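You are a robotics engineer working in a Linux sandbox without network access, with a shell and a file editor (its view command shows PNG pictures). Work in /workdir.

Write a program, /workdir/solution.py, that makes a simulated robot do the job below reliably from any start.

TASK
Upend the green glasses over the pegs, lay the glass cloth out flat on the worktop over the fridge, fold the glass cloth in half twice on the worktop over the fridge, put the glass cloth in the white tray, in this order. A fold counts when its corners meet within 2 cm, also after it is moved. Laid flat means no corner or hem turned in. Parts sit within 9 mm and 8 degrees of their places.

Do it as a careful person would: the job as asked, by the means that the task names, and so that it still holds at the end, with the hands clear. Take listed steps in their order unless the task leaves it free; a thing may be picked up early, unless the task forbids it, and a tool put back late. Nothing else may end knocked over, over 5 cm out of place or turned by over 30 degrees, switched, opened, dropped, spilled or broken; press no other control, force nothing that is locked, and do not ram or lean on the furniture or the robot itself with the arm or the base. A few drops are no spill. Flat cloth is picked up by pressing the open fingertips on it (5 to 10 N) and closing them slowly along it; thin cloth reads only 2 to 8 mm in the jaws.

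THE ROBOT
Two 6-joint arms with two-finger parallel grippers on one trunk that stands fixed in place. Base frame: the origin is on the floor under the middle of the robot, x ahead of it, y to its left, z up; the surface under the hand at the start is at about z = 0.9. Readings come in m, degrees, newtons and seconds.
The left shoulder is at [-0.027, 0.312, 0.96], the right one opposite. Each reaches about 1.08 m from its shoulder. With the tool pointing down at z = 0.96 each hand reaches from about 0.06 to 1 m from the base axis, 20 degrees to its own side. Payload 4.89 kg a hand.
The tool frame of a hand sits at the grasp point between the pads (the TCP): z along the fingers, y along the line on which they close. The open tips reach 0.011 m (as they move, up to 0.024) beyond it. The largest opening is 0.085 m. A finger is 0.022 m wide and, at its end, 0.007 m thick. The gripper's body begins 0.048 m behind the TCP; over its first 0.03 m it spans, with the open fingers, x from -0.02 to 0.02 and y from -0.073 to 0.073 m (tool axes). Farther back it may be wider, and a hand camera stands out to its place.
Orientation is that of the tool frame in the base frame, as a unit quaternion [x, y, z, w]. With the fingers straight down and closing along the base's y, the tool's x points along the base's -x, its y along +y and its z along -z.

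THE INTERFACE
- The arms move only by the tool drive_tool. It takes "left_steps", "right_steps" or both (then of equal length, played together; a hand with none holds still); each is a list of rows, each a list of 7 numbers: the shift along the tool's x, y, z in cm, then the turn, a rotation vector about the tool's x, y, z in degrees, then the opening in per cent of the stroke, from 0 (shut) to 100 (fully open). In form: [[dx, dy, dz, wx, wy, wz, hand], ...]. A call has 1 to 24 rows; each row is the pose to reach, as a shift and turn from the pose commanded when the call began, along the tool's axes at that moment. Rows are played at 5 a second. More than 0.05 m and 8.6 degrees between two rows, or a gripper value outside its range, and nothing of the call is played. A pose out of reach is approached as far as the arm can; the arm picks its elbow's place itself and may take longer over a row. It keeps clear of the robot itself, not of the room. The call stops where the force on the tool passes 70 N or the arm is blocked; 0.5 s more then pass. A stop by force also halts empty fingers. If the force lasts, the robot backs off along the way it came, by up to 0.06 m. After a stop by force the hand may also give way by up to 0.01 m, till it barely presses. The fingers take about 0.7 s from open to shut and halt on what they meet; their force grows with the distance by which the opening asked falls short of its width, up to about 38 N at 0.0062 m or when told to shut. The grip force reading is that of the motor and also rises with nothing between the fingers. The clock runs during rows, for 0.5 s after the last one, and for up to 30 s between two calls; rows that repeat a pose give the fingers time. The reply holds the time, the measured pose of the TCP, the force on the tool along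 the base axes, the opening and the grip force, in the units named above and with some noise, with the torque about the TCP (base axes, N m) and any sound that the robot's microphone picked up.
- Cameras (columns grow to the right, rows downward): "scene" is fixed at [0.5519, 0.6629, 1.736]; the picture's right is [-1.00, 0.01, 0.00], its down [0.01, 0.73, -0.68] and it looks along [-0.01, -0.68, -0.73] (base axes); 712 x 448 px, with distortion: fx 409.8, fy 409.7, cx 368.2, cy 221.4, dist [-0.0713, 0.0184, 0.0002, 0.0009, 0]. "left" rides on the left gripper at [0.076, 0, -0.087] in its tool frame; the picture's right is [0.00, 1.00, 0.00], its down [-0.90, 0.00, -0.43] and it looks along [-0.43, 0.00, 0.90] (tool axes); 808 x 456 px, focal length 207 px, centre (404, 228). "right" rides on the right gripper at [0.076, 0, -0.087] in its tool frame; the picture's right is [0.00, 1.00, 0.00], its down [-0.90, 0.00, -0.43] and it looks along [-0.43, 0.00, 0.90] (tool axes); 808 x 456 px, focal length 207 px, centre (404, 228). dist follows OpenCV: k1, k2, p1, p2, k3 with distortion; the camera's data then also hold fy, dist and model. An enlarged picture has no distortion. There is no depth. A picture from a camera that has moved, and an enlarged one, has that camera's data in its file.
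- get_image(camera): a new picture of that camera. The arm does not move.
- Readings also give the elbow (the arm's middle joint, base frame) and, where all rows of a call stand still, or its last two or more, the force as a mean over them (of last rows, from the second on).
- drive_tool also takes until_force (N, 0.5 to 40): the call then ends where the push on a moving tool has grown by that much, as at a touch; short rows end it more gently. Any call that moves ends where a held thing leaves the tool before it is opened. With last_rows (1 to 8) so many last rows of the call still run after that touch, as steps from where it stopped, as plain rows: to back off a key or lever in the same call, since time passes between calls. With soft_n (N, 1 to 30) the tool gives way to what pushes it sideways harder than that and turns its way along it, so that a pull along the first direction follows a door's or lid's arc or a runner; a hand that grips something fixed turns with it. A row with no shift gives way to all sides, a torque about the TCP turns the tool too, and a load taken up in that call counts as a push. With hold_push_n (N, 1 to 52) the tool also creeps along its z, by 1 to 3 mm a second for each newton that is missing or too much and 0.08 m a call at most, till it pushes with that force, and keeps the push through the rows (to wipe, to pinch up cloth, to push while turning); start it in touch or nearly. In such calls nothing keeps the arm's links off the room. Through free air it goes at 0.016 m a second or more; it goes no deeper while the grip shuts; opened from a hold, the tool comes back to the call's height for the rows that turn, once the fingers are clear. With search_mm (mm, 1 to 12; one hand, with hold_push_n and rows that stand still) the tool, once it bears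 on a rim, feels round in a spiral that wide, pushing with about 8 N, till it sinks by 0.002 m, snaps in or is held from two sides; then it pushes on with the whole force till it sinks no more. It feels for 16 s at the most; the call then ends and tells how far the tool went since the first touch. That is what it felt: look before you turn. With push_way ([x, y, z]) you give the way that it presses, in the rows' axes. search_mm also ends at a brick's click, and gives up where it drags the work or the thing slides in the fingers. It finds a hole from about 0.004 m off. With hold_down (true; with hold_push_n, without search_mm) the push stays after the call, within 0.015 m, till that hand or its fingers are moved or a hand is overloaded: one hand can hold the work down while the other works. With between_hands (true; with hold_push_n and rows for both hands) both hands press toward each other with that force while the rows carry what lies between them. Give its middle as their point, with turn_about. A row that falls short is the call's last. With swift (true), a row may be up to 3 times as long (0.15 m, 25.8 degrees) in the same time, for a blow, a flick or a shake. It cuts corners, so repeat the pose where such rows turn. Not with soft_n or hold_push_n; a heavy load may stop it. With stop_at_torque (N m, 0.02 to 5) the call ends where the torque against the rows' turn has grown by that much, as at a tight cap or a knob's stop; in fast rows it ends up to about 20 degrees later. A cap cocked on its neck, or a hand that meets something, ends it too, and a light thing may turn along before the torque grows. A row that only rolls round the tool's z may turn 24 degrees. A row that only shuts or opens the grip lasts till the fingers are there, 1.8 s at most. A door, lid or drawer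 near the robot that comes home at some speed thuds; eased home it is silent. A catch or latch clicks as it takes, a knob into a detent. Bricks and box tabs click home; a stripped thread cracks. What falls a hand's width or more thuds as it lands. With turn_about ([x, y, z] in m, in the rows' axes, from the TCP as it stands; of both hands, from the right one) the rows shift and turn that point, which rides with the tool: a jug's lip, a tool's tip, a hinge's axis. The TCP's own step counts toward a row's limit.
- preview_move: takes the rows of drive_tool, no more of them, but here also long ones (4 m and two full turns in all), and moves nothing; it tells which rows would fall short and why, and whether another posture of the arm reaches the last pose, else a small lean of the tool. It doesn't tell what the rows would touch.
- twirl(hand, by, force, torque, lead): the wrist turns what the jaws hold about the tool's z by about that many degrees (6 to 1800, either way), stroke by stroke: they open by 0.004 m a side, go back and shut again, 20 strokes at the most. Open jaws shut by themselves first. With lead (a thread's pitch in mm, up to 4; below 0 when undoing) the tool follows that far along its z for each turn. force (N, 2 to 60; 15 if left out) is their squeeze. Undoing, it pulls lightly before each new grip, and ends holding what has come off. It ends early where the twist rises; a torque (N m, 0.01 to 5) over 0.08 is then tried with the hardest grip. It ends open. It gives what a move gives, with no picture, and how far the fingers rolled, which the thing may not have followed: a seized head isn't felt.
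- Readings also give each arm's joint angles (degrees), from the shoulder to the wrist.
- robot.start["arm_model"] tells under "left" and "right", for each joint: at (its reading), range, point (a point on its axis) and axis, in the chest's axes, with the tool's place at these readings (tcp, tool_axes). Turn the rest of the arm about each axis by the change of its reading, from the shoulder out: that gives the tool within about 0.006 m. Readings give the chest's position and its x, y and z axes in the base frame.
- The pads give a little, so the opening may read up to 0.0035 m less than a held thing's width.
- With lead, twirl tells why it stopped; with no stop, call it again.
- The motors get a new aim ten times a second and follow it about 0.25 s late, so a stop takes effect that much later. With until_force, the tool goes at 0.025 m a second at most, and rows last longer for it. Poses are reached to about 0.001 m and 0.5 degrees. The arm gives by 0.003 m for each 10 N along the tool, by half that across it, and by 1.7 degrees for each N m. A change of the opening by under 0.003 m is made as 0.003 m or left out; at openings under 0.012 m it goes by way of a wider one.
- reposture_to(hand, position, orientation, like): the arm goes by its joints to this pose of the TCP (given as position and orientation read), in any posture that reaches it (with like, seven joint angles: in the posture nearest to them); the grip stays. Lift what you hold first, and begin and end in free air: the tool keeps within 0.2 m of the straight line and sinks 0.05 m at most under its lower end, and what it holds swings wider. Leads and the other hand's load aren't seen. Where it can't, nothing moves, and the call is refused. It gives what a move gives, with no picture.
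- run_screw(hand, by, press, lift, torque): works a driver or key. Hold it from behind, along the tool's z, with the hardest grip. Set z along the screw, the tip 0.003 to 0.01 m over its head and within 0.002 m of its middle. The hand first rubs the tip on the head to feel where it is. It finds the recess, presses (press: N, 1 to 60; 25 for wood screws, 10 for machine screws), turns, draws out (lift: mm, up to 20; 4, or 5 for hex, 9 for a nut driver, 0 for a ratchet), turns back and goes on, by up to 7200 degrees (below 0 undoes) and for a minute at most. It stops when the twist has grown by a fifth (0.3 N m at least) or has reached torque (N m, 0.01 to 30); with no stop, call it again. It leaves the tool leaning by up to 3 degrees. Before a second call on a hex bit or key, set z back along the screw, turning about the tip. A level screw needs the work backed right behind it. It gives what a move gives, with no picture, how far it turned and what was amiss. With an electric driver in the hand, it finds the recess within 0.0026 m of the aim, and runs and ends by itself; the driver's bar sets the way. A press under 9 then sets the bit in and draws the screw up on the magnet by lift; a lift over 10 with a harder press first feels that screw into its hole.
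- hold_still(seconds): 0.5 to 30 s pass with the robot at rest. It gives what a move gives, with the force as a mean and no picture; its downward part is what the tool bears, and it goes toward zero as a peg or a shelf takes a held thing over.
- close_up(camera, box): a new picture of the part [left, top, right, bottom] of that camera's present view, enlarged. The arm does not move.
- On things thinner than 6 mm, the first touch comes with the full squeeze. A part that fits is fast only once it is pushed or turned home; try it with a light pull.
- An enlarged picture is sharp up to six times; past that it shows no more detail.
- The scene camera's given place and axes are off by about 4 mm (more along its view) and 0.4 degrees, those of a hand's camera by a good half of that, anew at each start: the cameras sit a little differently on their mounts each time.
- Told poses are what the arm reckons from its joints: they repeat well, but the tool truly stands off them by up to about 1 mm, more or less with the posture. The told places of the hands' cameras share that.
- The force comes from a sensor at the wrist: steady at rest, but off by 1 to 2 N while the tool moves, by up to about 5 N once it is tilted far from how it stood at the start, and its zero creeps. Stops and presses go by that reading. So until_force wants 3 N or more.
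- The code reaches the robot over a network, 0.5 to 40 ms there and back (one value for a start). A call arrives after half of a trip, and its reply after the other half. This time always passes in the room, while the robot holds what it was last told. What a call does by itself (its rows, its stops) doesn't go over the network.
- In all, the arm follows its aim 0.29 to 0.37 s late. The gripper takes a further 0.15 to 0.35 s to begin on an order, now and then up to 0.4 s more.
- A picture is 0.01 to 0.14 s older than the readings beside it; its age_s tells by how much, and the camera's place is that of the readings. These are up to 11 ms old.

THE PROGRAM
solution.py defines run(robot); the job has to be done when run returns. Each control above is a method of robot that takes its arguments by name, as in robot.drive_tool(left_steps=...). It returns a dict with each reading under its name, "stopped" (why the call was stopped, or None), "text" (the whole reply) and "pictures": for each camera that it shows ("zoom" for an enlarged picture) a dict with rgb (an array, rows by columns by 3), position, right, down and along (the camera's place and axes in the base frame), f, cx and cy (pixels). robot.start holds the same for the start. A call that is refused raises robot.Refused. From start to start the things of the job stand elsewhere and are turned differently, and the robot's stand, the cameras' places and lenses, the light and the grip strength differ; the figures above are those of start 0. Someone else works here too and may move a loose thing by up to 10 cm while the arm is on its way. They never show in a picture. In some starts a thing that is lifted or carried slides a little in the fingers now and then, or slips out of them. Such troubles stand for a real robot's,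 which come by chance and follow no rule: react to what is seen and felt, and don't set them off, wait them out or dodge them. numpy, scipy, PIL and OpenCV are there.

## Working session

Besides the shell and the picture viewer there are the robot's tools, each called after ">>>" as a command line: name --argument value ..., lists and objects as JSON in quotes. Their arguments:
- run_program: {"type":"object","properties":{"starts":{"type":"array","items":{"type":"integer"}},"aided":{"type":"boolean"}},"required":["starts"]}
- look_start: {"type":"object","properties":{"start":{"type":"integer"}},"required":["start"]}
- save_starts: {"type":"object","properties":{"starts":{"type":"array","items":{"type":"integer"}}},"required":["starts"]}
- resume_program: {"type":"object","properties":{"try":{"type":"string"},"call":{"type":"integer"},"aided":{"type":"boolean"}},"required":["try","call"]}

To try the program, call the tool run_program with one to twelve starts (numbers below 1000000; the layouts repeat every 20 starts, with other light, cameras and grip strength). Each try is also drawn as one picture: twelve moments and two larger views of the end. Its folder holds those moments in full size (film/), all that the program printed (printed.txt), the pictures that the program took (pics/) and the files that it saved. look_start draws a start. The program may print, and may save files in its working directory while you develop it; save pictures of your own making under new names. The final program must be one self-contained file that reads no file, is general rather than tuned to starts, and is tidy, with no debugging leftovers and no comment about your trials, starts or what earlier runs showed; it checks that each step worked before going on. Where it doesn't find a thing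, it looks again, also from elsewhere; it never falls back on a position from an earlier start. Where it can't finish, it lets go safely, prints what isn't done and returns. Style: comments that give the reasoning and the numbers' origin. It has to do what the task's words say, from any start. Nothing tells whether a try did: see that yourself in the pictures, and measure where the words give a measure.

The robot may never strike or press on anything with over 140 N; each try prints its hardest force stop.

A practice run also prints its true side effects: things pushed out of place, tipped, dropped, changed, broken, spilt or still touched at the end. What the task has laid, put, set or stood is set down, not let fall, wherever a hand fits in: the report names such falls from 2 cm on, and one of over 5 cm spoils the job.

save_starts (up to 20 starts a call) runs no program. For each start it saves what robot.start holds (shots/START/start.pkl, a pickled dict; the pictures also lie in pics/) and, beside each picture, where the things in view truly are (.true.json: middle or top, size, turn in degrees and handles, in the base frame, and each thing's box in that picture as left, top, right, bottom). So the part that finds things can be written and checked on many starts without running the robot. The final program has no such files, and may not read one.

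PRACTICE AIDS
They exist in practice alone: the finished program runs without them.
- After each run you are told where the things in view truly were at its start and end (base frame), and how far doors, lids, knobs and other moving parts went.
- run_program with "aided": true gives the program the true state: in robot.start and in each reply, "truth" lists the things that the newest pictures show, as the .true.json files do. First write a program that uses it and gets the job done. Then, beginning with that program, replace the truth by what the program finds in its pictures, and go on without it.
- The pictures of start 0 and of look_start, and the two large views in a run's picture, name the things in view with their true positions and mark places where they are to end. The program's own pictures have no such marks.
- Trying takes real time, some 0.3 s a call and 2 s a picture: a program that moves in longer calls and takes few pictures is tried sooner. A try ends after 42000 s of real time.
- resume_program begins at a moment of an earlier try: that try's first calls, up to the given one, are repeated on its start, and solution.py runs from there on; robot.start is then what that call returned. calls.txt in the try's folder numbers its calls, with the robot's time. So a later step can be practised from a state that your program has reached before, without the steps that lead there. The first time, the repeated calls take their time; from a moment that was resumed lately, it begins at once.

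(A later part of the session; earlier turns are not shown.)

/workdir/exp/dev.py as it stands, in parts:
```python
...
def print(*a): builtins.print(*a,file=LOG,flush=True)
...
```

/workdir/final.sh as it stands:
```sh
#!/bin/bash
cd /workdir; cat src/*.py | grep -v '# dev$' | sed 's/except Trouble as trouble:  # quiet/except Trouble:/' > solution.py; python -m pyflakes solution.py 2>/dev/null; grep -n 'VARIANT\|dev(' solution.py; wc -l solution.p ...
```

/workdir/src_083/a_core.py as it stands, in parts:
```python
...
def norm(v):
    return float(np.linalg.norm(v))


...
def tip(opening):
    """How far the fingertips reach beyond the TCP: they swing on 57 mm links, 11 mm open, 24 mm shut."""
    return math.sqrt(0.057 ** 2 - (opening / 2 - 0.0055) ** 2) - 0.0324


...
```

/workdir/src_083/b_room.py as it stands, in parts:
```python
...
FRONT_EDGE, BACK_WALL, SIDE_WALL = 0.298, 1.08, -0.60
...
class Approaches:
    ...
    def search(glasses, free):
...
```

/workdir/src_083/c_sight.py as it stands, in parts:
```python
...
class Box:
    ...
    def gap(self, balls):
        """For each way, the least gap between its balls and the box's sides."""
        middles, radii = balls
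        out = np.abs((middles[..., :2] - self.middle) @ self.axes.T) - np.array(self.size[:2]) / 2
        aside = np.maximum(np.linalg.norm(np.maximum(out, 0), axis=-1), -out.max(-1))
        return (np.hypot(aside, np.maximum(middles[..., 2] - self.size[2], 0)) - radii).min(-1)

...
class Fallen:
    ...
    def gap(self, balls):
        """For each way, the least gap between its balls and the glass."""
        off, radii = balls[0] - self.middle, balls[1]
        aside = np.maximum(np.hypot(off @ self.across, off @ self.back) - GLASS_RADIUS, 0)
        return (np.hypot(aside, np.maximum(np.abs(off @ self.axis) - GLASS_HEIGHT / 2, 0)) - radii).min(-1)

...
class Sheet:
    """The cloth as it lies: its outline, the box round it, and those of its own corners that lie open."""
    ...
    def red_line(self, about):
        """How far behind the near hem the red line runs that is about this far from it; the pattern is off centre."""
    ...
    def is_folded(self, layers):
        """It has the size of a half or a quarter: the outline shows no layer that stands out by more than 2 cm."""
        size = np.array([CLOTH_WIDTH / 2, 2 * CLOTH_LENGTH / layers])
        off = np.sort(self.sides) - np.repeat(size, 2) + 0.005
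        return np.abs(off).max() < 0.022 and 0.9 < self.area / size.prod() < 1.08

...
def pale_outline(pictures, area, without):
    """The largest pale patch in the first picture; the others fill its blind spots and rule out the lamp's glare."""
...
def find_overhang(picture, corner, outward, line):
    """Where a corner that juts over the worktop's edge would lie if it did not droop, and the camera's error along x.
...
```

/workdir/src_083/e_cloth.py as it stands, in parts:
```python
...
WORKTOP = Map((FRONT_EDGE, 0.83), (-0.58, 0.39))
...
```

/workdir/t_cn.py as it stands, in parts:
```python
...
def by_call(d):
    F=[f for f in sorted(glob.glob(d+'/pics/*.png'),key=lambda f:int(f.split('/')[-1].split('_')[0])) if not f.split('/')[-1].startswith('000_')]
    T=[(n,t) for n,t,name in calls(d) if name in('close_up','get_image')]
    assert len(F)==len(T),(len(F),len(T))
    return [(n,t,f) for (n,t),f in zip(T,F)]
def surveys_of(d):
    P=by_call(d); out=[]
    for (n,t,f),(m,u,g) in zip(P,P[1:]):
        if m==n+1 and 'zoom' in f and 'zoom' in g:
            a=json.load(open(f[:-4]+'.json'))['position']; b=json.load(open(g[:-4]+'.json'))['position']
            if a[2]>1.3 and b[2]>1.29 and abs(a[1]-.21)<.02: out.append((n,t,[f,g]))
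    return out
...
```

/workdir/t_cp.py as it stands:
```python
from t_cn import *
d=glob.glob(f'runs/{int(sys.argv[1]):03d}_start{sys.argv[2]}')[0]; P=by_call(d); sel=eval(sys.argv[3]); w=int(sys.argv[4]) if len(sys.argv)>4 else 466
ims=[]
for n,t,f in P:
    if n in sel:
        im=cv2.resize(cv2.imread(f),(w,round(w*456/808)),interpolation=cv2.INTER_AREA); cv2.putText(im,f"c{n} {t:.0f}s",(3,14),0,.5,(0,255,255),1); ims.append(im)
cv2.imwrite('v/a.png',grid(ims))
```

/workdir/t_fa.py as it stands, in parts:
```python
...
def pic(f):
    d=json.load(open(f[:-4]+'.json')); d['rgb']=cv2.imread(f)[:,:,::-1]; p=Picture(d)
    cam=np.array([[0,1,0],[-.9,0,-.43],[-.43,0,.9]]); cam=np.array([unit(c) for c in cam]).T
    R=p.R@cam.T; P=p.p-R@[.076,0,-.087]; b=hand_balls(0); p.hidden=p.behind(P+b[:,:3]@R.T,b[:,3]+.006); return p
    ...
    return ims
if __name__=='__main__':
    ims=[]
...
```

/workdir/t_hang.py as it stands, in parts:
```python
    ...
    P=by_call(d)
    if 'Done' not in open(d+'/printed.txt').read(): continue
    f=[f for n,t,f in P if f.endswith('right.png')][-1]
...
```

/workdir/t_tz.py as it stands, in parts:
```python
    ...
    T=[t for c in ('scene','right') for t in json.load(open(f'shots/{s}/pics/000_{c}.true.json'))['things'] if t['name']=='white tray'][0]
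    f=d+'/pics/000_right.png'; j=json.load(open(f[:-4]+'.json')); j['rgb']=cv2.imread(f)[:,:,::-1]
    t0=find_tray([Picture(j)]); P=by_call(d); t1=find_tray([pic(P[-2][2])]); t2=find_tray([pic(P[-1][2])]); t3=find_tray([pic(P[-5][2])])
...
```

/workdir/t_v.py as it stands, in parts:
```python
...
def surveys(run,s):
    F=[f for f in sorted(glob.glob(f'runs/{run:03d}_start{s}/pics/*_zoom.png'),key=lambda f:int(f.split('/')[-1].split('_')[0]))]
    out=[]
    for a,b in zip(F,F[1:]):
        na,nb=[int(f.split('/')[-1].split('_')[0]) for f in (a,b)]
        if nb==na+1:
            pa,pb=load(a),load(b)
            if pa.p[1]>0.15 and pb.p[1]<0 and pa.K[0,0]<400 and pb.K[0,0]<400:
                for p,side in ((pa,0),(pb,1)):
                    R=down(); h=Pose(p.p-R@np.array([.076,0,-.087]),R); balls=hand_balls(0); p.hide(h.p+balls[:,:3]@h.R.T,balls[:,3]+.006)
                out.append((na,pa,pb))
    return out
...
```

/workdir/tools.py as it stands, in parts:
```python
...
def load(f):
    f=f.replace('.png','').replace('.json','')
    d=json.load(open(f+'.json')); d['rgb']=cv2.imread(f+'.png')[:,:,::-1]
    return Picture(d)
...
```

View /workdir/runs/084_start176/film_a.png

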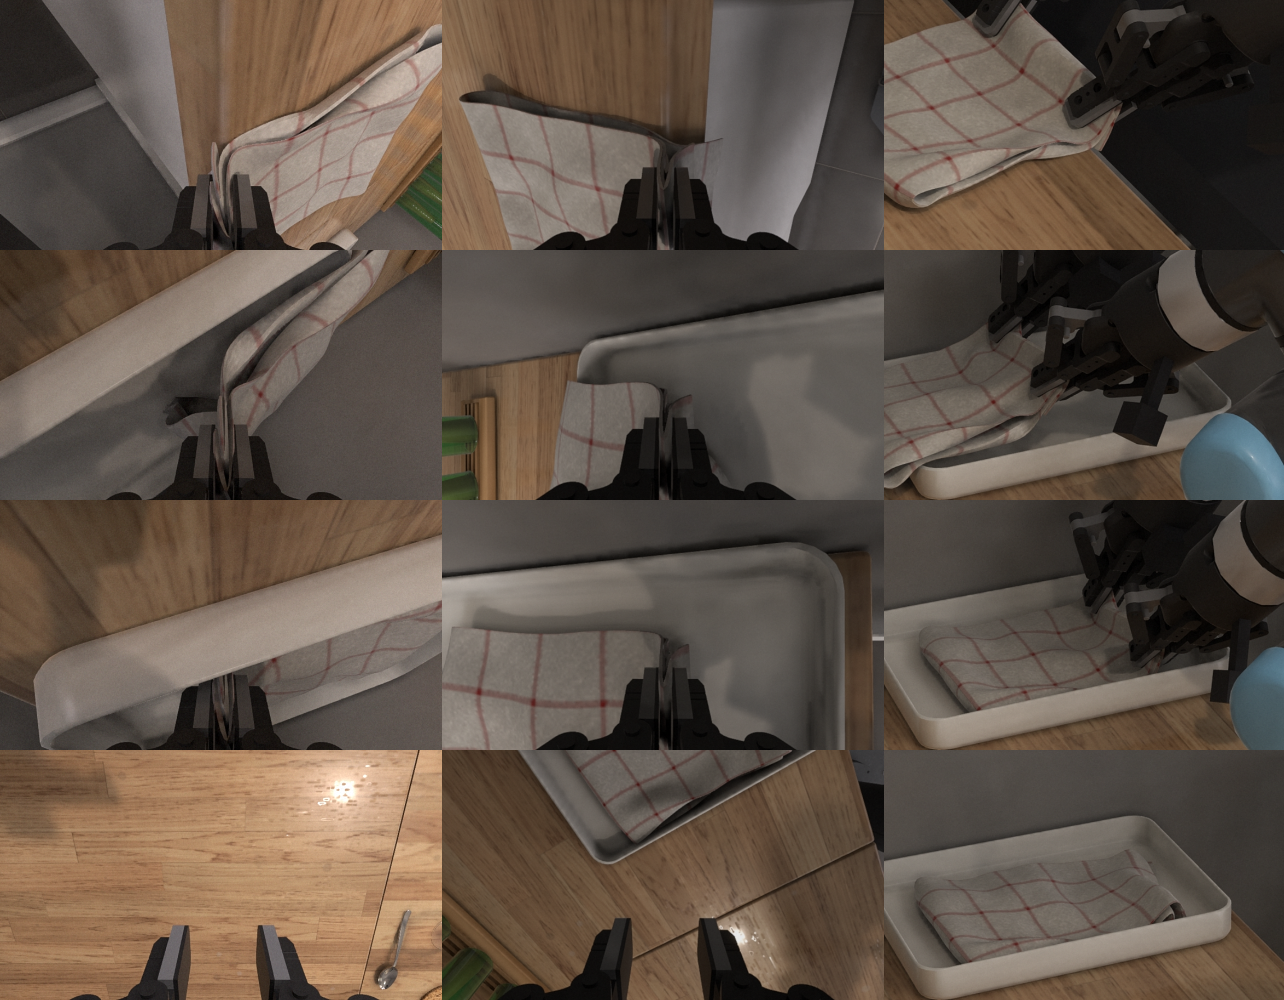

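```bash
cd /workdir && cat > t_sc4.py <<'E'
import glob,re,sys
# droop at the 4-layer scoop in aided logs
for f in sorted(glob.glob('runs/*/log.txt')):
    if int(f[5:8])<int(sys.argv[1]): continue
    L=open(f).read().split('\n'); idx=[i for i,l in enumerate(L) if l.strip()=='line None']
    if not idx: continue
    L0=L[idx[-1]-3:]; g=lambda key:[l for l in L0 if f' {key} ' in l]
    if not g('edge') or not g('end') or ' T ' not in g('end')[0]: continue
    C=lambda l:re.findall(r'\((-?\d+),(-?\d+),(-?\d+)\)',l.split(' T ')[1]); A=lambda l:l.split()[-1]
    w=lambda l:'/'.join(re.findall(r'w([\d.]+)',l))
    print(f[5:-8].replace('start',''),A(g('survey')[0]) if g('survey') else '',' '.join(f'{c[0]},{c[2]}' for c in C(g('edge')[-1])),'|',w(g('scooped')[-1]),A(g('scooped')[-1]),w(g('laid')[-1]),'end',A(g('end')[0]))
E
python t_sc4.py 53 | tail -70
```

```text
056_101 42 281,-11 263,-24 260,-21 284,-7 | 6.7/4.0 39 4.0/3.5 end 41
056_102 15 273,-6 283,2 283,9 275,-6 | 5.6/4.3 13 5.2/4.3 end 13
056_104 10 271,-5 276,-1 272,3 274,-6 | 4.7/4.7 8 4.0/4.4 end 11
056_105 15 273,-6 281,3 283,7 275,-6 | 6.7/4.9 14 4.9/4.9 end 15
056_107 6 273,-2 276,1 274,3 277,-4 | 4.8/4.4 10 4.0/4.4 end 6
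056_108 17 277,0 294,4 292,5 282,-1 | 7.6/5.3 14 4.5/4.5 end 24
056_109 10 277,-3 287,2 284,5 284,-2 | 6.2/4.3 12 3.9/3.9 end 12
058_112 9 275,-6 277,-2 273,1 279,-5 | 4.3/4.3 12 4.0/4.3 end 11
058_113 9 274,-2 277,0 274,3 276,-4 | 4.4/4.4 8 3.9/3.9 end 12
058_114 6 272,-5 275,-2 272,-1 275,-6 | 6.5/4.6 11 5.3/4.6 end 6
058_115 9 274,-2 276,0 273,1 279,-3 | 4.0/4.3 12 4.0/4.0 end 13
058_116 7 273,-2 274,0 273,1 276,-4 | 3.6/4.0 10 3.6/4.0 end 10
058_117 9 275,-1 279,2 276,5 280,-3 | 6.5/5.1 10 4.3/4.3 end 10
058_118 22 265,-9 281,-2 274,0 266,-9 | 8.0/3.8 34 4.5/3.8 end 26
058_119 11 271,-8 276,-3 273,0 273,-8 | 7.0/4.4 13 4.8/4.4 end 16
058_120 13 280,1 278,3 275,4 286,0 | 6.3/5.0 19 3.6/4.0 end 12
058_122 32 278,2 277,4 275,5 305,1 | 5.6/4.0 36 4.8/4.0 end 32
058_123 10 274,-3 278,0 274,0 280,-4 | 7.3/4.7 13 4.0/4.5 end 10
059_118 16 273,3 286,-1 282,-2 278,-2 | 7.7/3.8 20 3.8/3.8 end 13
061_127 13 275,-1 275,1 274,1 286,-1 | 6.7/4.3 19 4.3/4.1 end 13
061_128 23 279,6 278,6 277,7 281,-7 | 4.4/5.2 29 3.6/5.2 end 29
061_132 11 279,2 280,5 277,7 282,-1 | 7.7/4.8 12 5.5/4.8 end 10
061_134 17 277,8 292,-1 285,2 282,6 | 5.6/4.4 26 4.0/4.4 end 16
063_146 14 274,1 277,3 274,4 284,-3 | 7.1/3.9 17 3.9/3.9 end 20
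075_1020 12 273,-3 273,0 270,4 276,-4 | 5.2/4.0 14 4.0/4.0 end 9
075_1021 10 271,-10 270,-8 269,-6 274,-10 | 5.9/4.8 16 3.9/4.5 end 13
075_1023 9 267,-12 272,-5 269,-3 273,-8 | 7.5/5.3 12 5.3/4.5 end 8
075_1027 19 271,4 289,0 281,1 271,2 | 5.1/4.3 25 4.1/4.1 end 25
075_1029 9 274,-4 276,-1 271,1 279,-4 | 5.5/4.8 15 4.8/4.0 end 8
075_1031 7 270,-16 272,-5 268,-3 272,-16 | 5.9/6.3 9 3.8/4.6 end 8
075_1032 15 269,-16 281,-12 275,-13 269,-18 | 12.1/7.3 25 10.3/5.5 end 10
075_1036 6 270,-9 273,-4 269,-3 274,-8 | 7.6/4.9 12 5.3/4.6 end 9
075_1038 7 271,-20 272,-15 269,-12 274,-20 | 4.1/6.1 38 3.5/6.1 end 10
```

```bash
cd /workdir && cat t_cn.py | head -40; cat > t_o4.py <<'E'
from t_fa import *
import glob,re
from multiprocessing import Pool
ns['print']=lambda *a:None
def one(d):
    P=by_call(d)
    if not os.path.exists(d+'/printed.txt') or len(P)<6: return
    k=[i for i,p in enumerate(P) if p[2].endswith('_right.png')]
    if not k: return
    Z_=[p for p in P[:k[-1]] if p[2].endswith('zoom.png')][-4:]
    if len(Z_)<4: return
    ps=[pic(p[2]) for p in Z_]
    for p in ps[2:]: p.hidden[:]=False
    o=pale_outline(ps[:2],WORKTOP,WORKTOP.xy[...,1]<-.33)
    if o is None: return
    S=Sheet(o,ps[:2])
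    if not S.is_folded(4): return
    line=S.red_line(.06); goal=np.array([FRONT_EDGE-.028,-.06]); half=S.sides[0]/2
    seen=[find_overhang(p,goal+(0,sign*half),sign,line) for p,sign in zip(ps[2:],(1,-1))]
    tr=''
    if os.path.exists(d+'/log.txt'):
        e=[l for l in open(d+'/log.txt') if ' edge ' in l and ' T ' in l]
        if e: tr=' '.join(f'{np.hypot(298-int(c[0]),int(c[2])-z):.0f}/{c[2]}' for c,z in zip(re.findall(r'\((-?\d+),(-?\d+),(-?\d+)\)',e[-1].split(' T ')[1]),(1,3,4,0)))
    return f"{d[5:].replace('start','')} line {line*1000:.0f} over "+' '.join(f'{(FRONT_EDGE-s[0][0])*1000:.0f}' if s else '-' for s in seen)+' | '+tr
if __name__=='__main__':
    D=[d for g in sys.argv[1:] for d in sorted(glob.glob(f'runs/{g}_*'))]
    for r in Pool(4).map(one,D):
        if r: builtins.print(r)
E
./final.sh; sed -i 's/^import glob,re$/import glob,re,os/' t_o4.py; python t_o4.py 058 061 075 072 076 083 2>&1 | tail -70
```

```text
# pictures of a run by call number
from t_c1 import *
def by_call(d):
    F=[f for f in sorted(glob.glob(d+'/pics/*.png'),key=lambda f:int(f.split('/')[-1].split('_')[0])) if not f.split('/')[-1].startswith('000_')]
    T=[(n,t) for n,t,name in calls(d) if name in('close_up','get_image')]
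    assert len(F)==len(T),(len(F),len(T))
    return [(n,t,f) for (n,t),f in zip(T,F)]
def surveys_of(d):
    P=by_call(d); out=[]
    for (n,t,f),(m,u,g) in zip(P,P[1:]):
        if m==n+1 and 'zoom' in f and 'zoom' in g:
            a=json.load(open(f[:-4]+'.json'))['position']; b=json.load(open(g[:-4]+'.json'))['position']
            if a[2]>1.3 and b[2]>1.29 and abs(a[1]-.21)<.02: out.append((n,t,[f,g]))
    return out
def top(fs,k=int(__import__("os").environ.get("K",400))):
    a,b=pair(fs); im=np.hstack([plan(b,.27,.8,-.3,0,k=k),plan(a,.27,.8,0,.4,k=k)])
    return np.clip(im*(150/np.percentile(im,95)*1.35),0,255).astype(np.uint8)
def grid(ims,w=1400):
    n=max(1,w//ims[0].shape[1]); ims=ims+[ims[0]*0]*(-len(ims)%n)
    return np.vstack([np.hstack(ims[i:i+n]) for i in range(0,len(ims),n)])
if __name__=='__main__':
    ims=[]
    for s in eval(sys.argv[2]):
        d=glob.glob(f'runs/{int(sys.argv[1]):03d}_start{s}')[0]
        for i,(n,t,fs) in enumerate(surveys_of(d)):
            if i not in eval(sys.argv[3]): continue
            im=top(fs); S=sheet_of(fs,s); cv2.putText(im,f"{s} c{n} {t:.0f}s",(3,14),0,.5,(0,255,255),1); ims.append(im)
            if S: sys.stderr.write(f"{s} c{n} {t:.0f} {S.share:.3f} {np.round(S.sides*1000)} n{len(S.corners)} slant {S.slant()*1000:.0f}\n")
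    cv2.imwrite('v/a.png',grid(ims))
2035 solution.py
multiprocessing.pool.RemoteTraceback: 
"""
Traceback (most recent call last):
  File "/workdir/t_o4.py", line 6, in one
    P=by_call(d)
  File "/workdir/t_cn.py", line 6, in by_call
    assert len(F)==len(T),(len(F),len(T))
           ^^^^^^^^^^^^^^
AssertionError: (0, 142)
"""

The above exception was the direct cause of the following exception:

Traceback (most recent call last):
  File "/workdir/t_o4.py", line 27, in <module>
    for r in Pool(4).map(one,D):
             ~~~~~~~~~~~^^^^^^^
AssertionError: (0, 142)
```

```bash
cd /workdir && python t_cp.py 83 182 "(239,275,285,286,293,294,313)" 600
```

```text
(no output)
```

View /workdir/v/a.png

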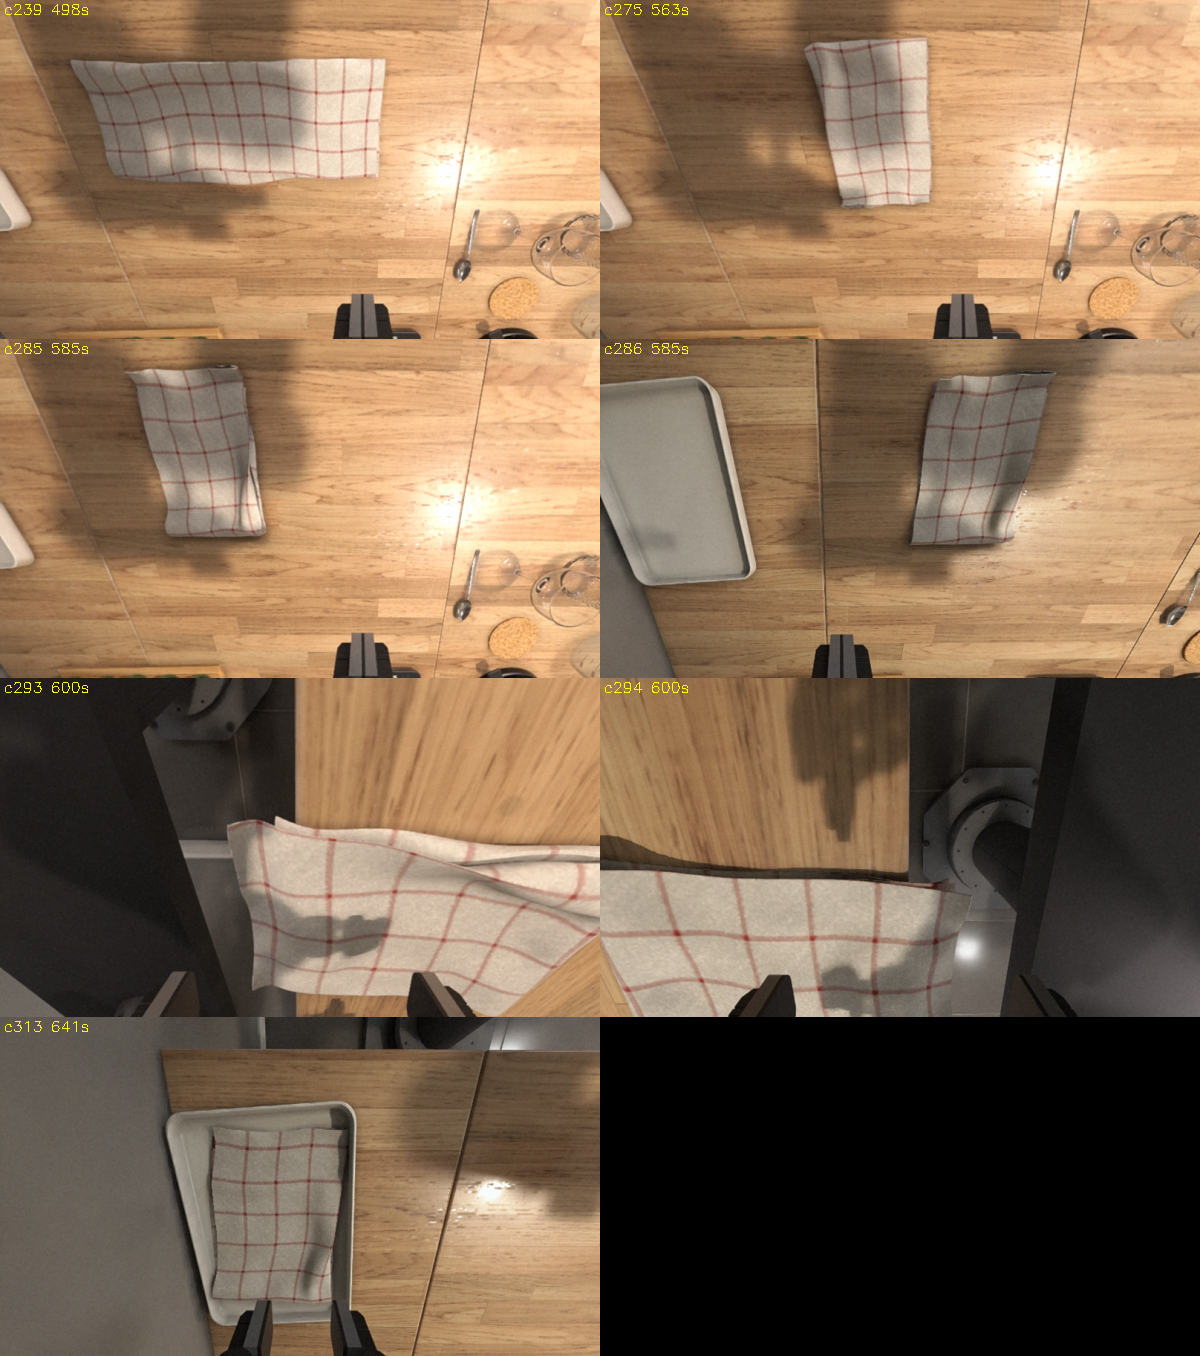

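```bash
cd /workdir && sed -i 's/^    P=by_call(d)$/    try: P=by_call(d)\n    except AssertionError: return/' t_o4.py; python t_o4.py 075 072 076 083 2>&1 | tail -50; sed -n '/== fold2/,/== tray/p' runs/075_start1027/log.txt | cut -c1-200;  grep -B3 '== fold2' runs/075_start1027/log.txt | cut -c1-200
```

```text
075_1020 line 59 over 27 26 | 25/-3 25/0 28/4 22/-4
075_1021 line 59 over 32 28 | 29/-10 30/-8 31/-6 26/-10
075_1023 line 58 over 31 29 | 34/-12 27/-5 30/-3 26/-8
075_1025 line 59 over 31 30 | 
075_1027 line 62 over 25 26 | 27/4 9/0 17/1 27/2
075_1028 line 57 over 35 30 | 
075_1029 line 58 over 26 25 | 25/-4 22/-1 27/1 19/-4
075_1031 line 58 over 32 30 | 33/-16 27/-5 31/-3 31/-16
075_1032 line 61 over 38 38 | 34/-16 23/-12 29/-13 34/-18
075_1034 line 59 over 33 31 | 
075_1036 line 59 over 32 28 | 30/-9 26/-4 30/-3 25/-8
075_1038 line 57 over 35 31 | 34/-20 32/-15 33/-12 31/-20
072_148 line 58 over 21 18 | 
072_149 line 59 over 22 23 | 
072_150 line 56 over 22 17 | 
072_151 line 57 over 22 19 | 
072_152 line 58 over 22 22 | 
072_153 line 57 over 19 18 | 
072_154 line 57 over 25 23 | 
072_155 line 58 over 19 21 | 
072_156 line 59 over 21 20 | 
072_159 line 58 over 16 18 | 
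076_160 line 59 over 29 28 | 
076_161 line 63 over 29 30 | 
076_162 line 57 over 30 30 | 
076_163 line 59 over 26 25 | 
076_164 line 57 over 33 33 | 
076_165 line 59 over 30 28 | 
076_166 line 55 over 30 29 | 
076_167 line 58 over 36 31 | 
076_168 line 58 over 29 25 | 
076_169 line 59 over 36 34 | 
076_170 line 59 over 29 27 | 
076_171 line 58 over 31 30 | 
083_172 line 58 over 35 35 | 
083_173 line 59 over 32 30 | 
083_174 line 58 over 34 30 | 
083_175 line 58 over 27 25 | 
083_176 line 58 over 47 39 | 
083_177 line 62 over 27 29 | 
083_178 line 58 over 33 31 | 
083_179 line 58 over 31 26 | 
083_180 line 58 over 30 27 | 
083_181 line 58 over 31 30 | 
083_182 line 57 over 38 36 | 
083_183 line 59 over 28 27 | 
== fold2
   line 0.06250000000000001
308 shoved L(367,59,2)w85.6 R(450,-300,288)w85.3 T 0.52 (279,137,-4) (709,135,1) (718,140,3) (280,139,1) G 5 10 all 439
   over 0.21 0.26 4
   over 0.22 0.28 -3
313 edge (-2,3) (279,143) (283,-16) L(303,117,76)w85.3 R(303,2,79)w85.3 T 0.53 (279,137,-5) (709,135,1) (718,140,3) (279,139,0) G 5 10 all 439
323 scooped L(295,121,6)w2.7 R(295,6,6)w2.7 T 0.51 (282,134,23) (703,134,1) (710,140,3) (283,137,24) G 3 9 all 429
   span 0.112 [ 0.3 -1.7 -0.6] [-0.1  1.2  0.1]
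328 drawn L(197,121,109)w2.4 R(194,8,111)w2.4 T 0.45 (196,134,131) (559,130,1) (566,136,3) (197,136,130) G 2 9 all 392
   tip (575,142) (564,139)
   tip (575,-14) (578,-16)
   aside 2 1
332 apex L(379,119,222)w2.4 R(380,8,226)w2.4 T 0.25 (379,132,244) (559,130,1) (566,136,3) (380,135,243) G 3 9 all 305
337 down L(544,118,14)w2.4 R(555,5,26)w2.4 T 0.25 (559,131,31) (556,131,1) (563,137,3) (557,133,28) G 4 9 all 30
342 released L(548,155,110)w23.5 R(558,-33,123)w23.5 T 0.27 (576,129,7) (558,131,1) (565,137,2) (576,132,3) G 5 9 all 19
   S 0.254 (160,217,153,218) (352,-23)46S89 (571,-23)137S86 (572,133)-137L83
346 survey L(571,209,335)w0.0 R(561,-229,326)w0.0 T 0.27 (576,129,7) (558,131,1) (565,137,2) (576,132,3) G 5 9 all 19
== tray
292 shoved L(388,80,1)w86.1 R(700,77,1)w86.4 T 0.52 (320,159,1) (752,147,1) (761,153,3) (322,161,2) G 3 11 all 441
   S 0.499 (158,441,154,441) (318,1)42L64 (762,-4)141S71 (760,150)-141L88 (317,160)-42S88
299 survey L(570,210,336)w0.0 R(560,-231,325)w0.0 T 0.52 (320,159,1) (752,148,1) (762,154,3) (322,161,2) G 3 12 all 442
== fold2
```

```bash
cd /workdir && cat > t_f3.py <<'E'
import glob,re,sys,numpy as np
print('run se | depthErr | overhang est-true | tipErr(x,y) | lowerMove | top-hand: down rel | top1,top2,low1,low2 rel. to longest low (x) (y) z | gap')
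R=[]
for f in sorted(glob.glob('runs/*/log.txt')):
    if int(f[5:8])<int(sys.argv[1]): continue
    t=open(f).read()
    if '== fold2' not in t: continue
    pre,t=t.rsplit('== fold2',1); L=t.split('== tray')[0].split('\n'); g=lambda key:[l for l in L if f' {key} ' in l]
    if not g('released') or ' T ' not in g('released')[0]: continue
    N=lambda s:np.array(re.findall(r'\((-?\d+),(-?\d+),(-?\d+)\)',s),int); N2=lambda s:np.array(re.findall(r'\((-?\d+),(-?\d+)\)',s),int)
    C=lambda k:N(g(k)[-1].split(' T ')[1]); H=lambda k:N(g(k)[-1].split(' T ')[0])
    se=int(g('aside')[-1].split()[-1]); E=C('edge'); top=np.argsort(E[:,0])[:2]; low=np.argsort(E[:,0])[2:]
    top=top[np.argsort(E[top,2])]; low=low[np.argsort(-E[low,2])]
    side=0 if E[top[0],1]>60 else 1; sg=1-2*side
    e=N2(g('edge')[-1]); err=e[0][side]; est=298-e[1+side][0]; tr=np.hypot(298-E[top,0],np.minimum(E[top,2]-2,0))
    tips=[N2(l)[1] for l in g('tip')]; tip=tips[0] if side==0 else tips[-1]; A=C('apex')
    S=[l for l in pre.split('\n') if l.startswith('   S')][-1]; sides=[int(v) for v in re.search(r'\(([\d,]+)\)',S).group(1).split(',')]
    D,Rl=C('down'),C('released'); ref=Rl[low,0].max(); ry=Rl[low,1].mean(); o=np.r_[top,low]
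    print(f[5:-8].replace('start',''),sg,'|',(sides[1]+sides[3])//2,'|',est,tr.round().astype(int),'|',tip[0]-err-A[low,0].max(),'|',(D[low,0]-A[low,0])[0],(Rl[low,0]-D[low,0])[0],'|',D[top,0].max()-H('down')[side,0],Rl[top,0].max()-H('down')[side,0],'|',Rl[o,0]-ref,(sg*(Rl[o,1]-ry)).astype(int),Rl[:,2].max(),'|',g('released')[-1].split()[-1])
    R.append(Rl[o]*(1,sg,1))
R=np.array(R,float); gap=lambda R:np.linalg.norm(R[:,:,None]-R[:,None],axis=-1).max((1,2)); R=R[gap(R)<28]
for dx in (-8,-6,-4,-2,0,2):
    print(dx,*[f"{np.mean(g_**4)**.25:.1f}/{g_.max():.0f}" for dy in (-4,-2,0,2,4) for g_ in [gap(R+np.array([1,1,0,0])[:,None]*(dx,dy,0))]])
E
python t_f3.py 58; grep -n "^BEND" src_0*/e_cloth.py | tail -7
```

```text
run se | depthErr | overhang est-true | tipErr(x,y) | lowerMove | top-hand: down rel | top1,top2,low1,low2 rel. to longest low (x) (y) z | gap
058_112 1 | 440 | 20 [23 12] | 0 | 0 0 | 17 26 | [ 1 -3 -5  0] [ 0 -4  1 -1] 10 | 11
058_113 1 | 440 | 21 [21 17] | -2 | 0 0 | 14 25 | [-1 -3  0 -3] [ 0 -7  0  0] 7 | 8
058_114 1 | 436 | 21 [23 17] | -1 | 0 0 | 16 26 | [ 0 -3  0 -3] [ 2 -2  0  0] 6 | 6
058_115 1 | 436 | 21 [24 17] | 0 | 0 0 | 18 27 | [ 2  0  0 -4] [ 2 -6  0  0] 5 | 9
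058_116 1 | 436 | 21 [23 18] | 0 | 0 0 | 17 25 | [ 0 -1  0 -3] [ 2 -4  0  0] 7 | 7
058_117 1 | 438 | 20 [21 14] | 0 | 0 0 | 14 25 | [ 0 -3  0 -4] [-1 -3 -1  1] 9 | 9
058_118 -1 | 435 | 20 [17 14] | 6 | 0 3 | 13 30 | [11 10  0 -7] [-13 -11   2  -2] 12 | 21
058_119 1 | 434 | 24 [26 19] | -4 | 0 0 | 20 28 | [-3 -5  0 -3] [  0 -10  -1   1] 5 | 12
058_120 1 | 442 | 16 [22 15] | 0 | 0 0 | 16 25 | [ 6  3  0 -5] [ 5  0  1 -1] 5 | 14
058_122 -1 | 439 | 22 [26 19] | 3 | 1 0 | 20 26 | [  2   0   0 -27] [ 3  5  3 -3] 7 | 30
058_123 1 | 436 | 19 [22 15] | -1 | 0 0 | 17 27 | [ 2 -3  0 -5] [ 1 -6  0  0] 5 | 9
059_118 -1 | 433 | 26 [26 21] | -2 | 0 0 | 19 36 | [ 5  3 -5  0] [-4 -4  1 -1] 9 | 14
061_124 -1 | 433 | 25 [23 18] | -4 | 0 0 | 15 24 | [ -9 -10  -7   0] [ 0  0 -1  1] 9 | 12
061_127 1 | 440 | 19 [22 18] | -1 | 0 0 | 16 25 | [  1   0   0 -11] [5 0 0 0] 6 | 14
061_128 -1 | 442 | 20 [24 21] | 2 | 0 0 | 16 22 | [ 1  0 -2  0] [  0  -2  10 -10] 10 | 23
061_130 1 | 444 | 14 [19  8] | 2 | 0 1 | 15 22 | [ 3 -1  0 -6] [ 3  3  2 -2] 5 | 11
061_132 -1 | 438 | 19 [20 16] | 0 | 0 1 | 15 24 | [ 1 -1  0 -3] [ 2  0  1 -1] 11 | 11
061_134 -1 | 434 | 20 [21 14] | 5 | 0 1 | 17 27 | [ 6  2  0 -7] [-2 -6  1 -1] 11 | 16
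063_146 -1 | 437 | 18 [21 12] | -1 | 0 0 | 17 23 | [ -1  -4   0 -10] [-4 -5 -2  2] 9 | 13
075_1020 1 | 439 | 19 [21 15] | -1 | 1 0 | 14 25 | [ 2 -1  0 -3] [ 6  2  2 -2] 7 | 11
075_1021 1 | 437 | 20 [20 18] | 0 | 0 0 | 14 24 | [ 2  2  0 -2] [ 4  3  4 -4] 5 | 11
075_1023 1 | 443 | 19 [21 15] | -1 | 0 0 | 14 23 | [-2 -6 -8  0] [-1 -2  2 -2] 5 | 9
075_1027 1 | 441 | 19 [20 19] | 0 | -3 2 | 15 32 | [11 11  0 -7] [-5 -2  3 -3] 7 | 19
075_1029 1 | 443 | 18 [20 12] | -1 | 0 0 | 14 26 | [ 3 -2  0 -6] [-1 -4  0  0] 6 | 10
075_1031 1 | 439 | 21 [22 15] | -4 | 1 0 | 15 26 | [-3 -6 -3  0] [ 1 -1  1 -1] 5 | 6
075_1032 1 | 435 | 28 [27 26] | 1 | -2 0 | 18 38 | [ 9  8  0 -6] [-5 -7  1 -1] 5 | 16
075_1036 1 | 438 | 20 [21 16] | 0 | 0 0 | 15 24 | [-1 -4  0 -4] [ 2 -1  0  0] 6 | 7
075_1038 1 | 434 | 26 [25 21] | -2 | 0 -1 | 18 28 | [-2 -2  0 -4] [-4 -5  1 -1] 6 | 6
-8 15.0/23 14.2/23 13.7/23 13.5/23 13.7/23
-6 14.3/23 13.6/23 13.1/23 12.9/23 13.1/23
-4 14.1/23 13.4/23 12.9/23 12.8/23 13.1/23
-2 14.3/23 13.6/23 13.2/23 13.2/23 13.5/23
0 14.9/23 14.3/23 14.0/23 14.0/23 14.3/23
2 15.8/25 15.3/24 15.0/23 15.0/23 15.3/23
src_057/e_cloth.py:34:BEND, RUN_ON = {1: 0.005, 2: 0.017}, {1: 0.011, 2: 0.025}
src_060/e_cloth.py:34:BEND, RUN_ON = {1: 0.005, 2: 0.017}, {1: 0.011, 2: 0.025}
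src_061/e_cloth.py:34:BEND, RUN_ON = {1: 0.005, 2: 0.017}, {1: 0.011, 2: 0.025}
src_062/e_cloth.py:36:BEND, RUN_ON = {1: 0.005, 2: 0.017}, {1: 0.011, 2: 0.025}
src_072/e_cloth.py:36:BEND, RUN_ON = {1: 0.005, 2: 0.017}, {1: 0.011, 2: 0.025}
src_076/e_cloth.py:34:BEND, RUN_ON = {1: 0.005, 2: 0.017}, {1: 0.011, 2: 0.025}
src_083/e_cloth.py:34:BEND, RUN_ON = {1: 0.005, 2: 0.017}, {1: 0.011, 2: 0.025}
```

```bash
cd /workdir && python - <<'E'
s=open('t_f3.py').read()
i=s.index("    print(f[5:-8]"); j=s.index("    R.append")
s=s[:i]+'''    Dr=C('drawn'); print(f[5:-8].replace('start',''),sg,'top',top,'len',E[low[::-1],0]-298+tr.round().astype(int),'est',298-e[1:,0],'tips',tips[0][0],tips[-1][0],'drawn',Dr[top[0],[0,2]],'apex',A[top[0],[0,2]],A[low,0],H('apex')[:,2],'down',H('down')[:,0]-A[low,0].max(),'=>',Rl[top,0].max()-ref)
'''+s[j:s.index('R=np.array(R')]
open('t_f4.py','w').write(s)
E
python t_f4.py 58 | tail -28
```

```text
058_112 1 top [2 1] len [445 428] est [20 25] tips 576 576 drawn [196 131] apex [380 242] [570 574] [220 216] down [-24 -28] => 1
058_113 1 top [2 1] len [437 436] est [21 19] tips 569 577 drawn [195 130] apex [379 242] [573 570] [220 222] down [-26 -22] => -1
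058_114 1 top [2 1] len [438 436] est [21 24] tips 570 574 drawn [197 130] apex [379 241] [572 569] [218 216] down [-26 -27] => 0
058_115 1 top [2 1] len [436 434] est [21 22] tips 569 575 drawn [197 133] apex [379 244] [571 567] [219 216] down [-25 -25] => 2
058_116 1 top [2 1] len [437 439] est [21 20] tips 571 570 drawn [198 130] apex [378 242] [570 567] [218 219] down [-25 -23] => 0
058_117 1 top [2 1] len [437 435] est [20 21] tips 574 571 drawn [196 128] apex [378 240] [574 570] [220 219] down [-25 -27] => 0
058_118 -1 top [0 3] len [420 424] est [16 20] tips 583 576 drawn [197 127] apex [379 239] [570 562] [222 219] down [ -8 -16] => 11
058_119 1 top [2 1] len [438 437] est [24 22] tips 568 573 drawn [200 133] apex [380 242] [571 568] [214 215] down [-31 -26] => -3
058_120 1 top [2 1] len [438 439] est [16 23] tips 571 567 drawn [192 132] apex [380 247] [570 565] [225 219] down [-19 -27] => 6
058_122 -1 top [2 1] len [417 439] est [24 22] tips 565 575 drawn [196 135] apex [379 246] [571 544] [216 218] down [-31 -23] => 2
058_123 1 top [2 1] len [439 438] est [19 22] tips 576 570 drawn [195 131] apex [379 242] [575 570] [219 217] down [-25 -30] => 2
059_118 -1 top [0 3] len [439 429] est [21 26] tips 576 571 drawn [202 130] apex [379 239] [568 573] [216 212] down [-22 -31] => 5
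061_124 -1 top [2 1] len [442 429] est [25 25] tips 581 577 drawn [201 125] apex [378 233] [573 579] [211 212] down [-30 -32] => -9
061_127 1 top [2 1] len [430 440] est [19 18] tips 571 568 drawn [194 132] apex [379 245] [571 559] [222 223] down [-24 -23] => 1
061_128 -1 top [2 1] len [434 430] est [19 20] tips 568 562 drawn [193 133] apex [378 246] [558 560] [222 222] down [-16 -21] => 1
061_130 1 top [2 1] len [441 435] est [14 19] tips 569 565 drawn [189 132] apex [378 249] [569 564] [229 223] down [-18 -26] => 3
061_132 -1 top [2 1] len [435 437] est [21 19] tips 573 567 drawn [196 131] apex [379 243] [564 562] [219 220] down [-18 -22] => 1
061_134 -1 top [0 3] len [431 435] est [21 20] tips 575 578 drawn [197 131] apex [379 241] [574 566] [216 218] down [-24 -20] => 6
063_146 -1 top [2 1] len [437 438] est [22 18] tips 565 581 drawn [197 131] apex [379 243] [579 570] [216 220] down [-39 -24] => -1
075_1020 1 top [2 1] len [440 439] est [19 20] tips 568 574 drawn [197 130] apex [379 243] [571 569] [222 220] down [-22 -19] => 2
075_1021 1 top [2 1] len [436 441] est [20 21] tips 572 580 drawn [198 130] apex [378 241] [572 570] [220 218] down [-22 -19] => 2
075_1023 1 top [2 1] len [447 432] est [19 21] tips 575 569 drawn [195 128] apex [380 241] [568 576] [223 221] down [-25 -32] => -2
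075_1027 1 top [0 3] len [431 439] est [19 15] tips 564 578 drawn [196 131] apex [379 244] [566 559] [222 226] down [-22 -11] => 11
075_1029 1 top [2 1] len [441 440] est [18 19] tips 569 576 drawn [194 130] apex [379 245] [573 567] [225 223] down [-23 -23] => 3
075_1031 1 top [2 1] len [445 432] est [21 23] tips 569 567 drawn [198 129] apex [379 240] [570 574] [219 218] down [-29 -32] => -3
075_1032 1 top [0 3] len [431 437] est [28 23] tips 573 580 drawn [205 130] apex [378 236] [574 567] [210 215] down [-31 -22] => 9
075_1036 1 top [2 1] len [439 438] est [20 22] tips 575 575 drawn [199 128] apex [379 239] [576 572] [220 217] down [-25 -28] => -1
075_1038 1 top [2 1] len [436 438] est [26 28] tips 576 577 drawn [203 130] apex [378 239] [577 572] [212 211] down [-31 -30] => -2
```

```bash
cd /workdir && cat > t_o2.py <<'E'
from t_fa import *
import glob,re,os
from multiprocessing import Pool
ns['print']=lambda *a:None
def one(d):
    P=by_call(d); out=d[5:].replace('start',''); SV=surveys_of(d); J=lambda f:json.load(open(f[:-4]+'.json'))
    for (n,t,f),(m,u,g) in zip(P,P[1:]):
        if m==n+1 and 'zoom' in f and 'zoom' in g and abs(J(f)['position'][0]-.303)<.02 and J(f)['position'][2]<1.12:
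            ps=[pic(x) for x in [s for s in SV if s[0]<n][-1][2]]; near=[pic(f),pic(g)]
            for p in near: p.hidden[:]=False
            S=Sheet(pale_outline(ps,WORKTOP,WORKTOP.xy[...,1]<-.33),ps); k=1 if S.share>.7 else 2 if S.share>.4 else 4
            line=S.red_line(.04 if k==1 else .06); goal=np.array([FRONT_EDGE-{1:.016,2:.019,4:.03}[k],-.06 if k==4 else .085-.16*S.width]); half=S.sides[0]/2
            seen=[find_overhang(p,goal+(0,sign*half),sign,line) for p,sign in zip(near,(1,-1))]
            out+=f" | {k}: "+' '.join(f'{(FRONT_EDGE-s[0][0])*1000:.0f}' if s else '-' for s in seen)
    return out
if __name__=='__main__':
    D=[d for g in sys.argv[1:] for d in sorted(glob.glob(f'runs/{g}_*'))]
    for r in Pool(4).map(one,D): builtins.print(r)
E
python t_o2.py 076 083 2>&1 | tail -30
```

```text
076_160 | 1: 16 15 | 2: 19 21 | 4: 29 28
076_161 | 1: 19 14 | 1: 15 13 | 2: 21 17 | 4: 29 30
076_162 | 1: 10 14 | 1: 13 15 | 2: 16 14 | 4: 30 30
076_163 | 1: 14 14 | 2: 16 18 | 4: 26 25
076_164 | 1: 22 21 | 2: 25 26 | 4: 33 33
076_165 | 1: 15 17 | 2: 17 22 | 4: 30 28
076_166 | 1: 15 12 | 2: 19 21 | 4: 30 29
076_167 | 1: 19 18 | 2: 19 25 | 4: 36 31
076_168 | 1: 17 13 | 2: 18 19 | 4: 29 25
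076_169 | 1: 20 20 | 2: 21 27 | 4: 36 34
076_170 | 1: 18 18 | 2: 20 21 | 4: 29 27
076_171 | 1: 19 17 | 1: 19 19 | 1: 19 19 | 2: 25 26 | 4: 31 30
083_172 | 1: 22 22 | 2: 25 29 | 4: 35 35
083_173 | 1: 18 13 | 2: 18 23 | 4: 32 30
083_174 | 1: 18 19 | 2: 20 22 | 4: 34 30
083_175 | 1: 14 11 | 1: 15 14 | 2: 17 17 | 4: 27 25
083_176 | 1: 21 19 | 2: 24 26 | 4: 46 39
083_177 | 1: 16 15 | 1: 15 13 | 2: 20 18 | 4: 27 29
083_178 | 1: 22 16 | 2: 23 26 | 4: 33 31
083_179 | 1: 15 15 | 2: 15 19 | 4: 31 26
083_180 | 1: 18 13 | 2: 17 20 | 4: 30 27
083_181 | 1: 19 17 | 2: 22 24 | 4: 31 30
083_182 | 1: 21 19 | 2: 21 30 | 4: 38 36
083_183 | 1: 16 13 | 2: 16 18 | 4: 28 27
```

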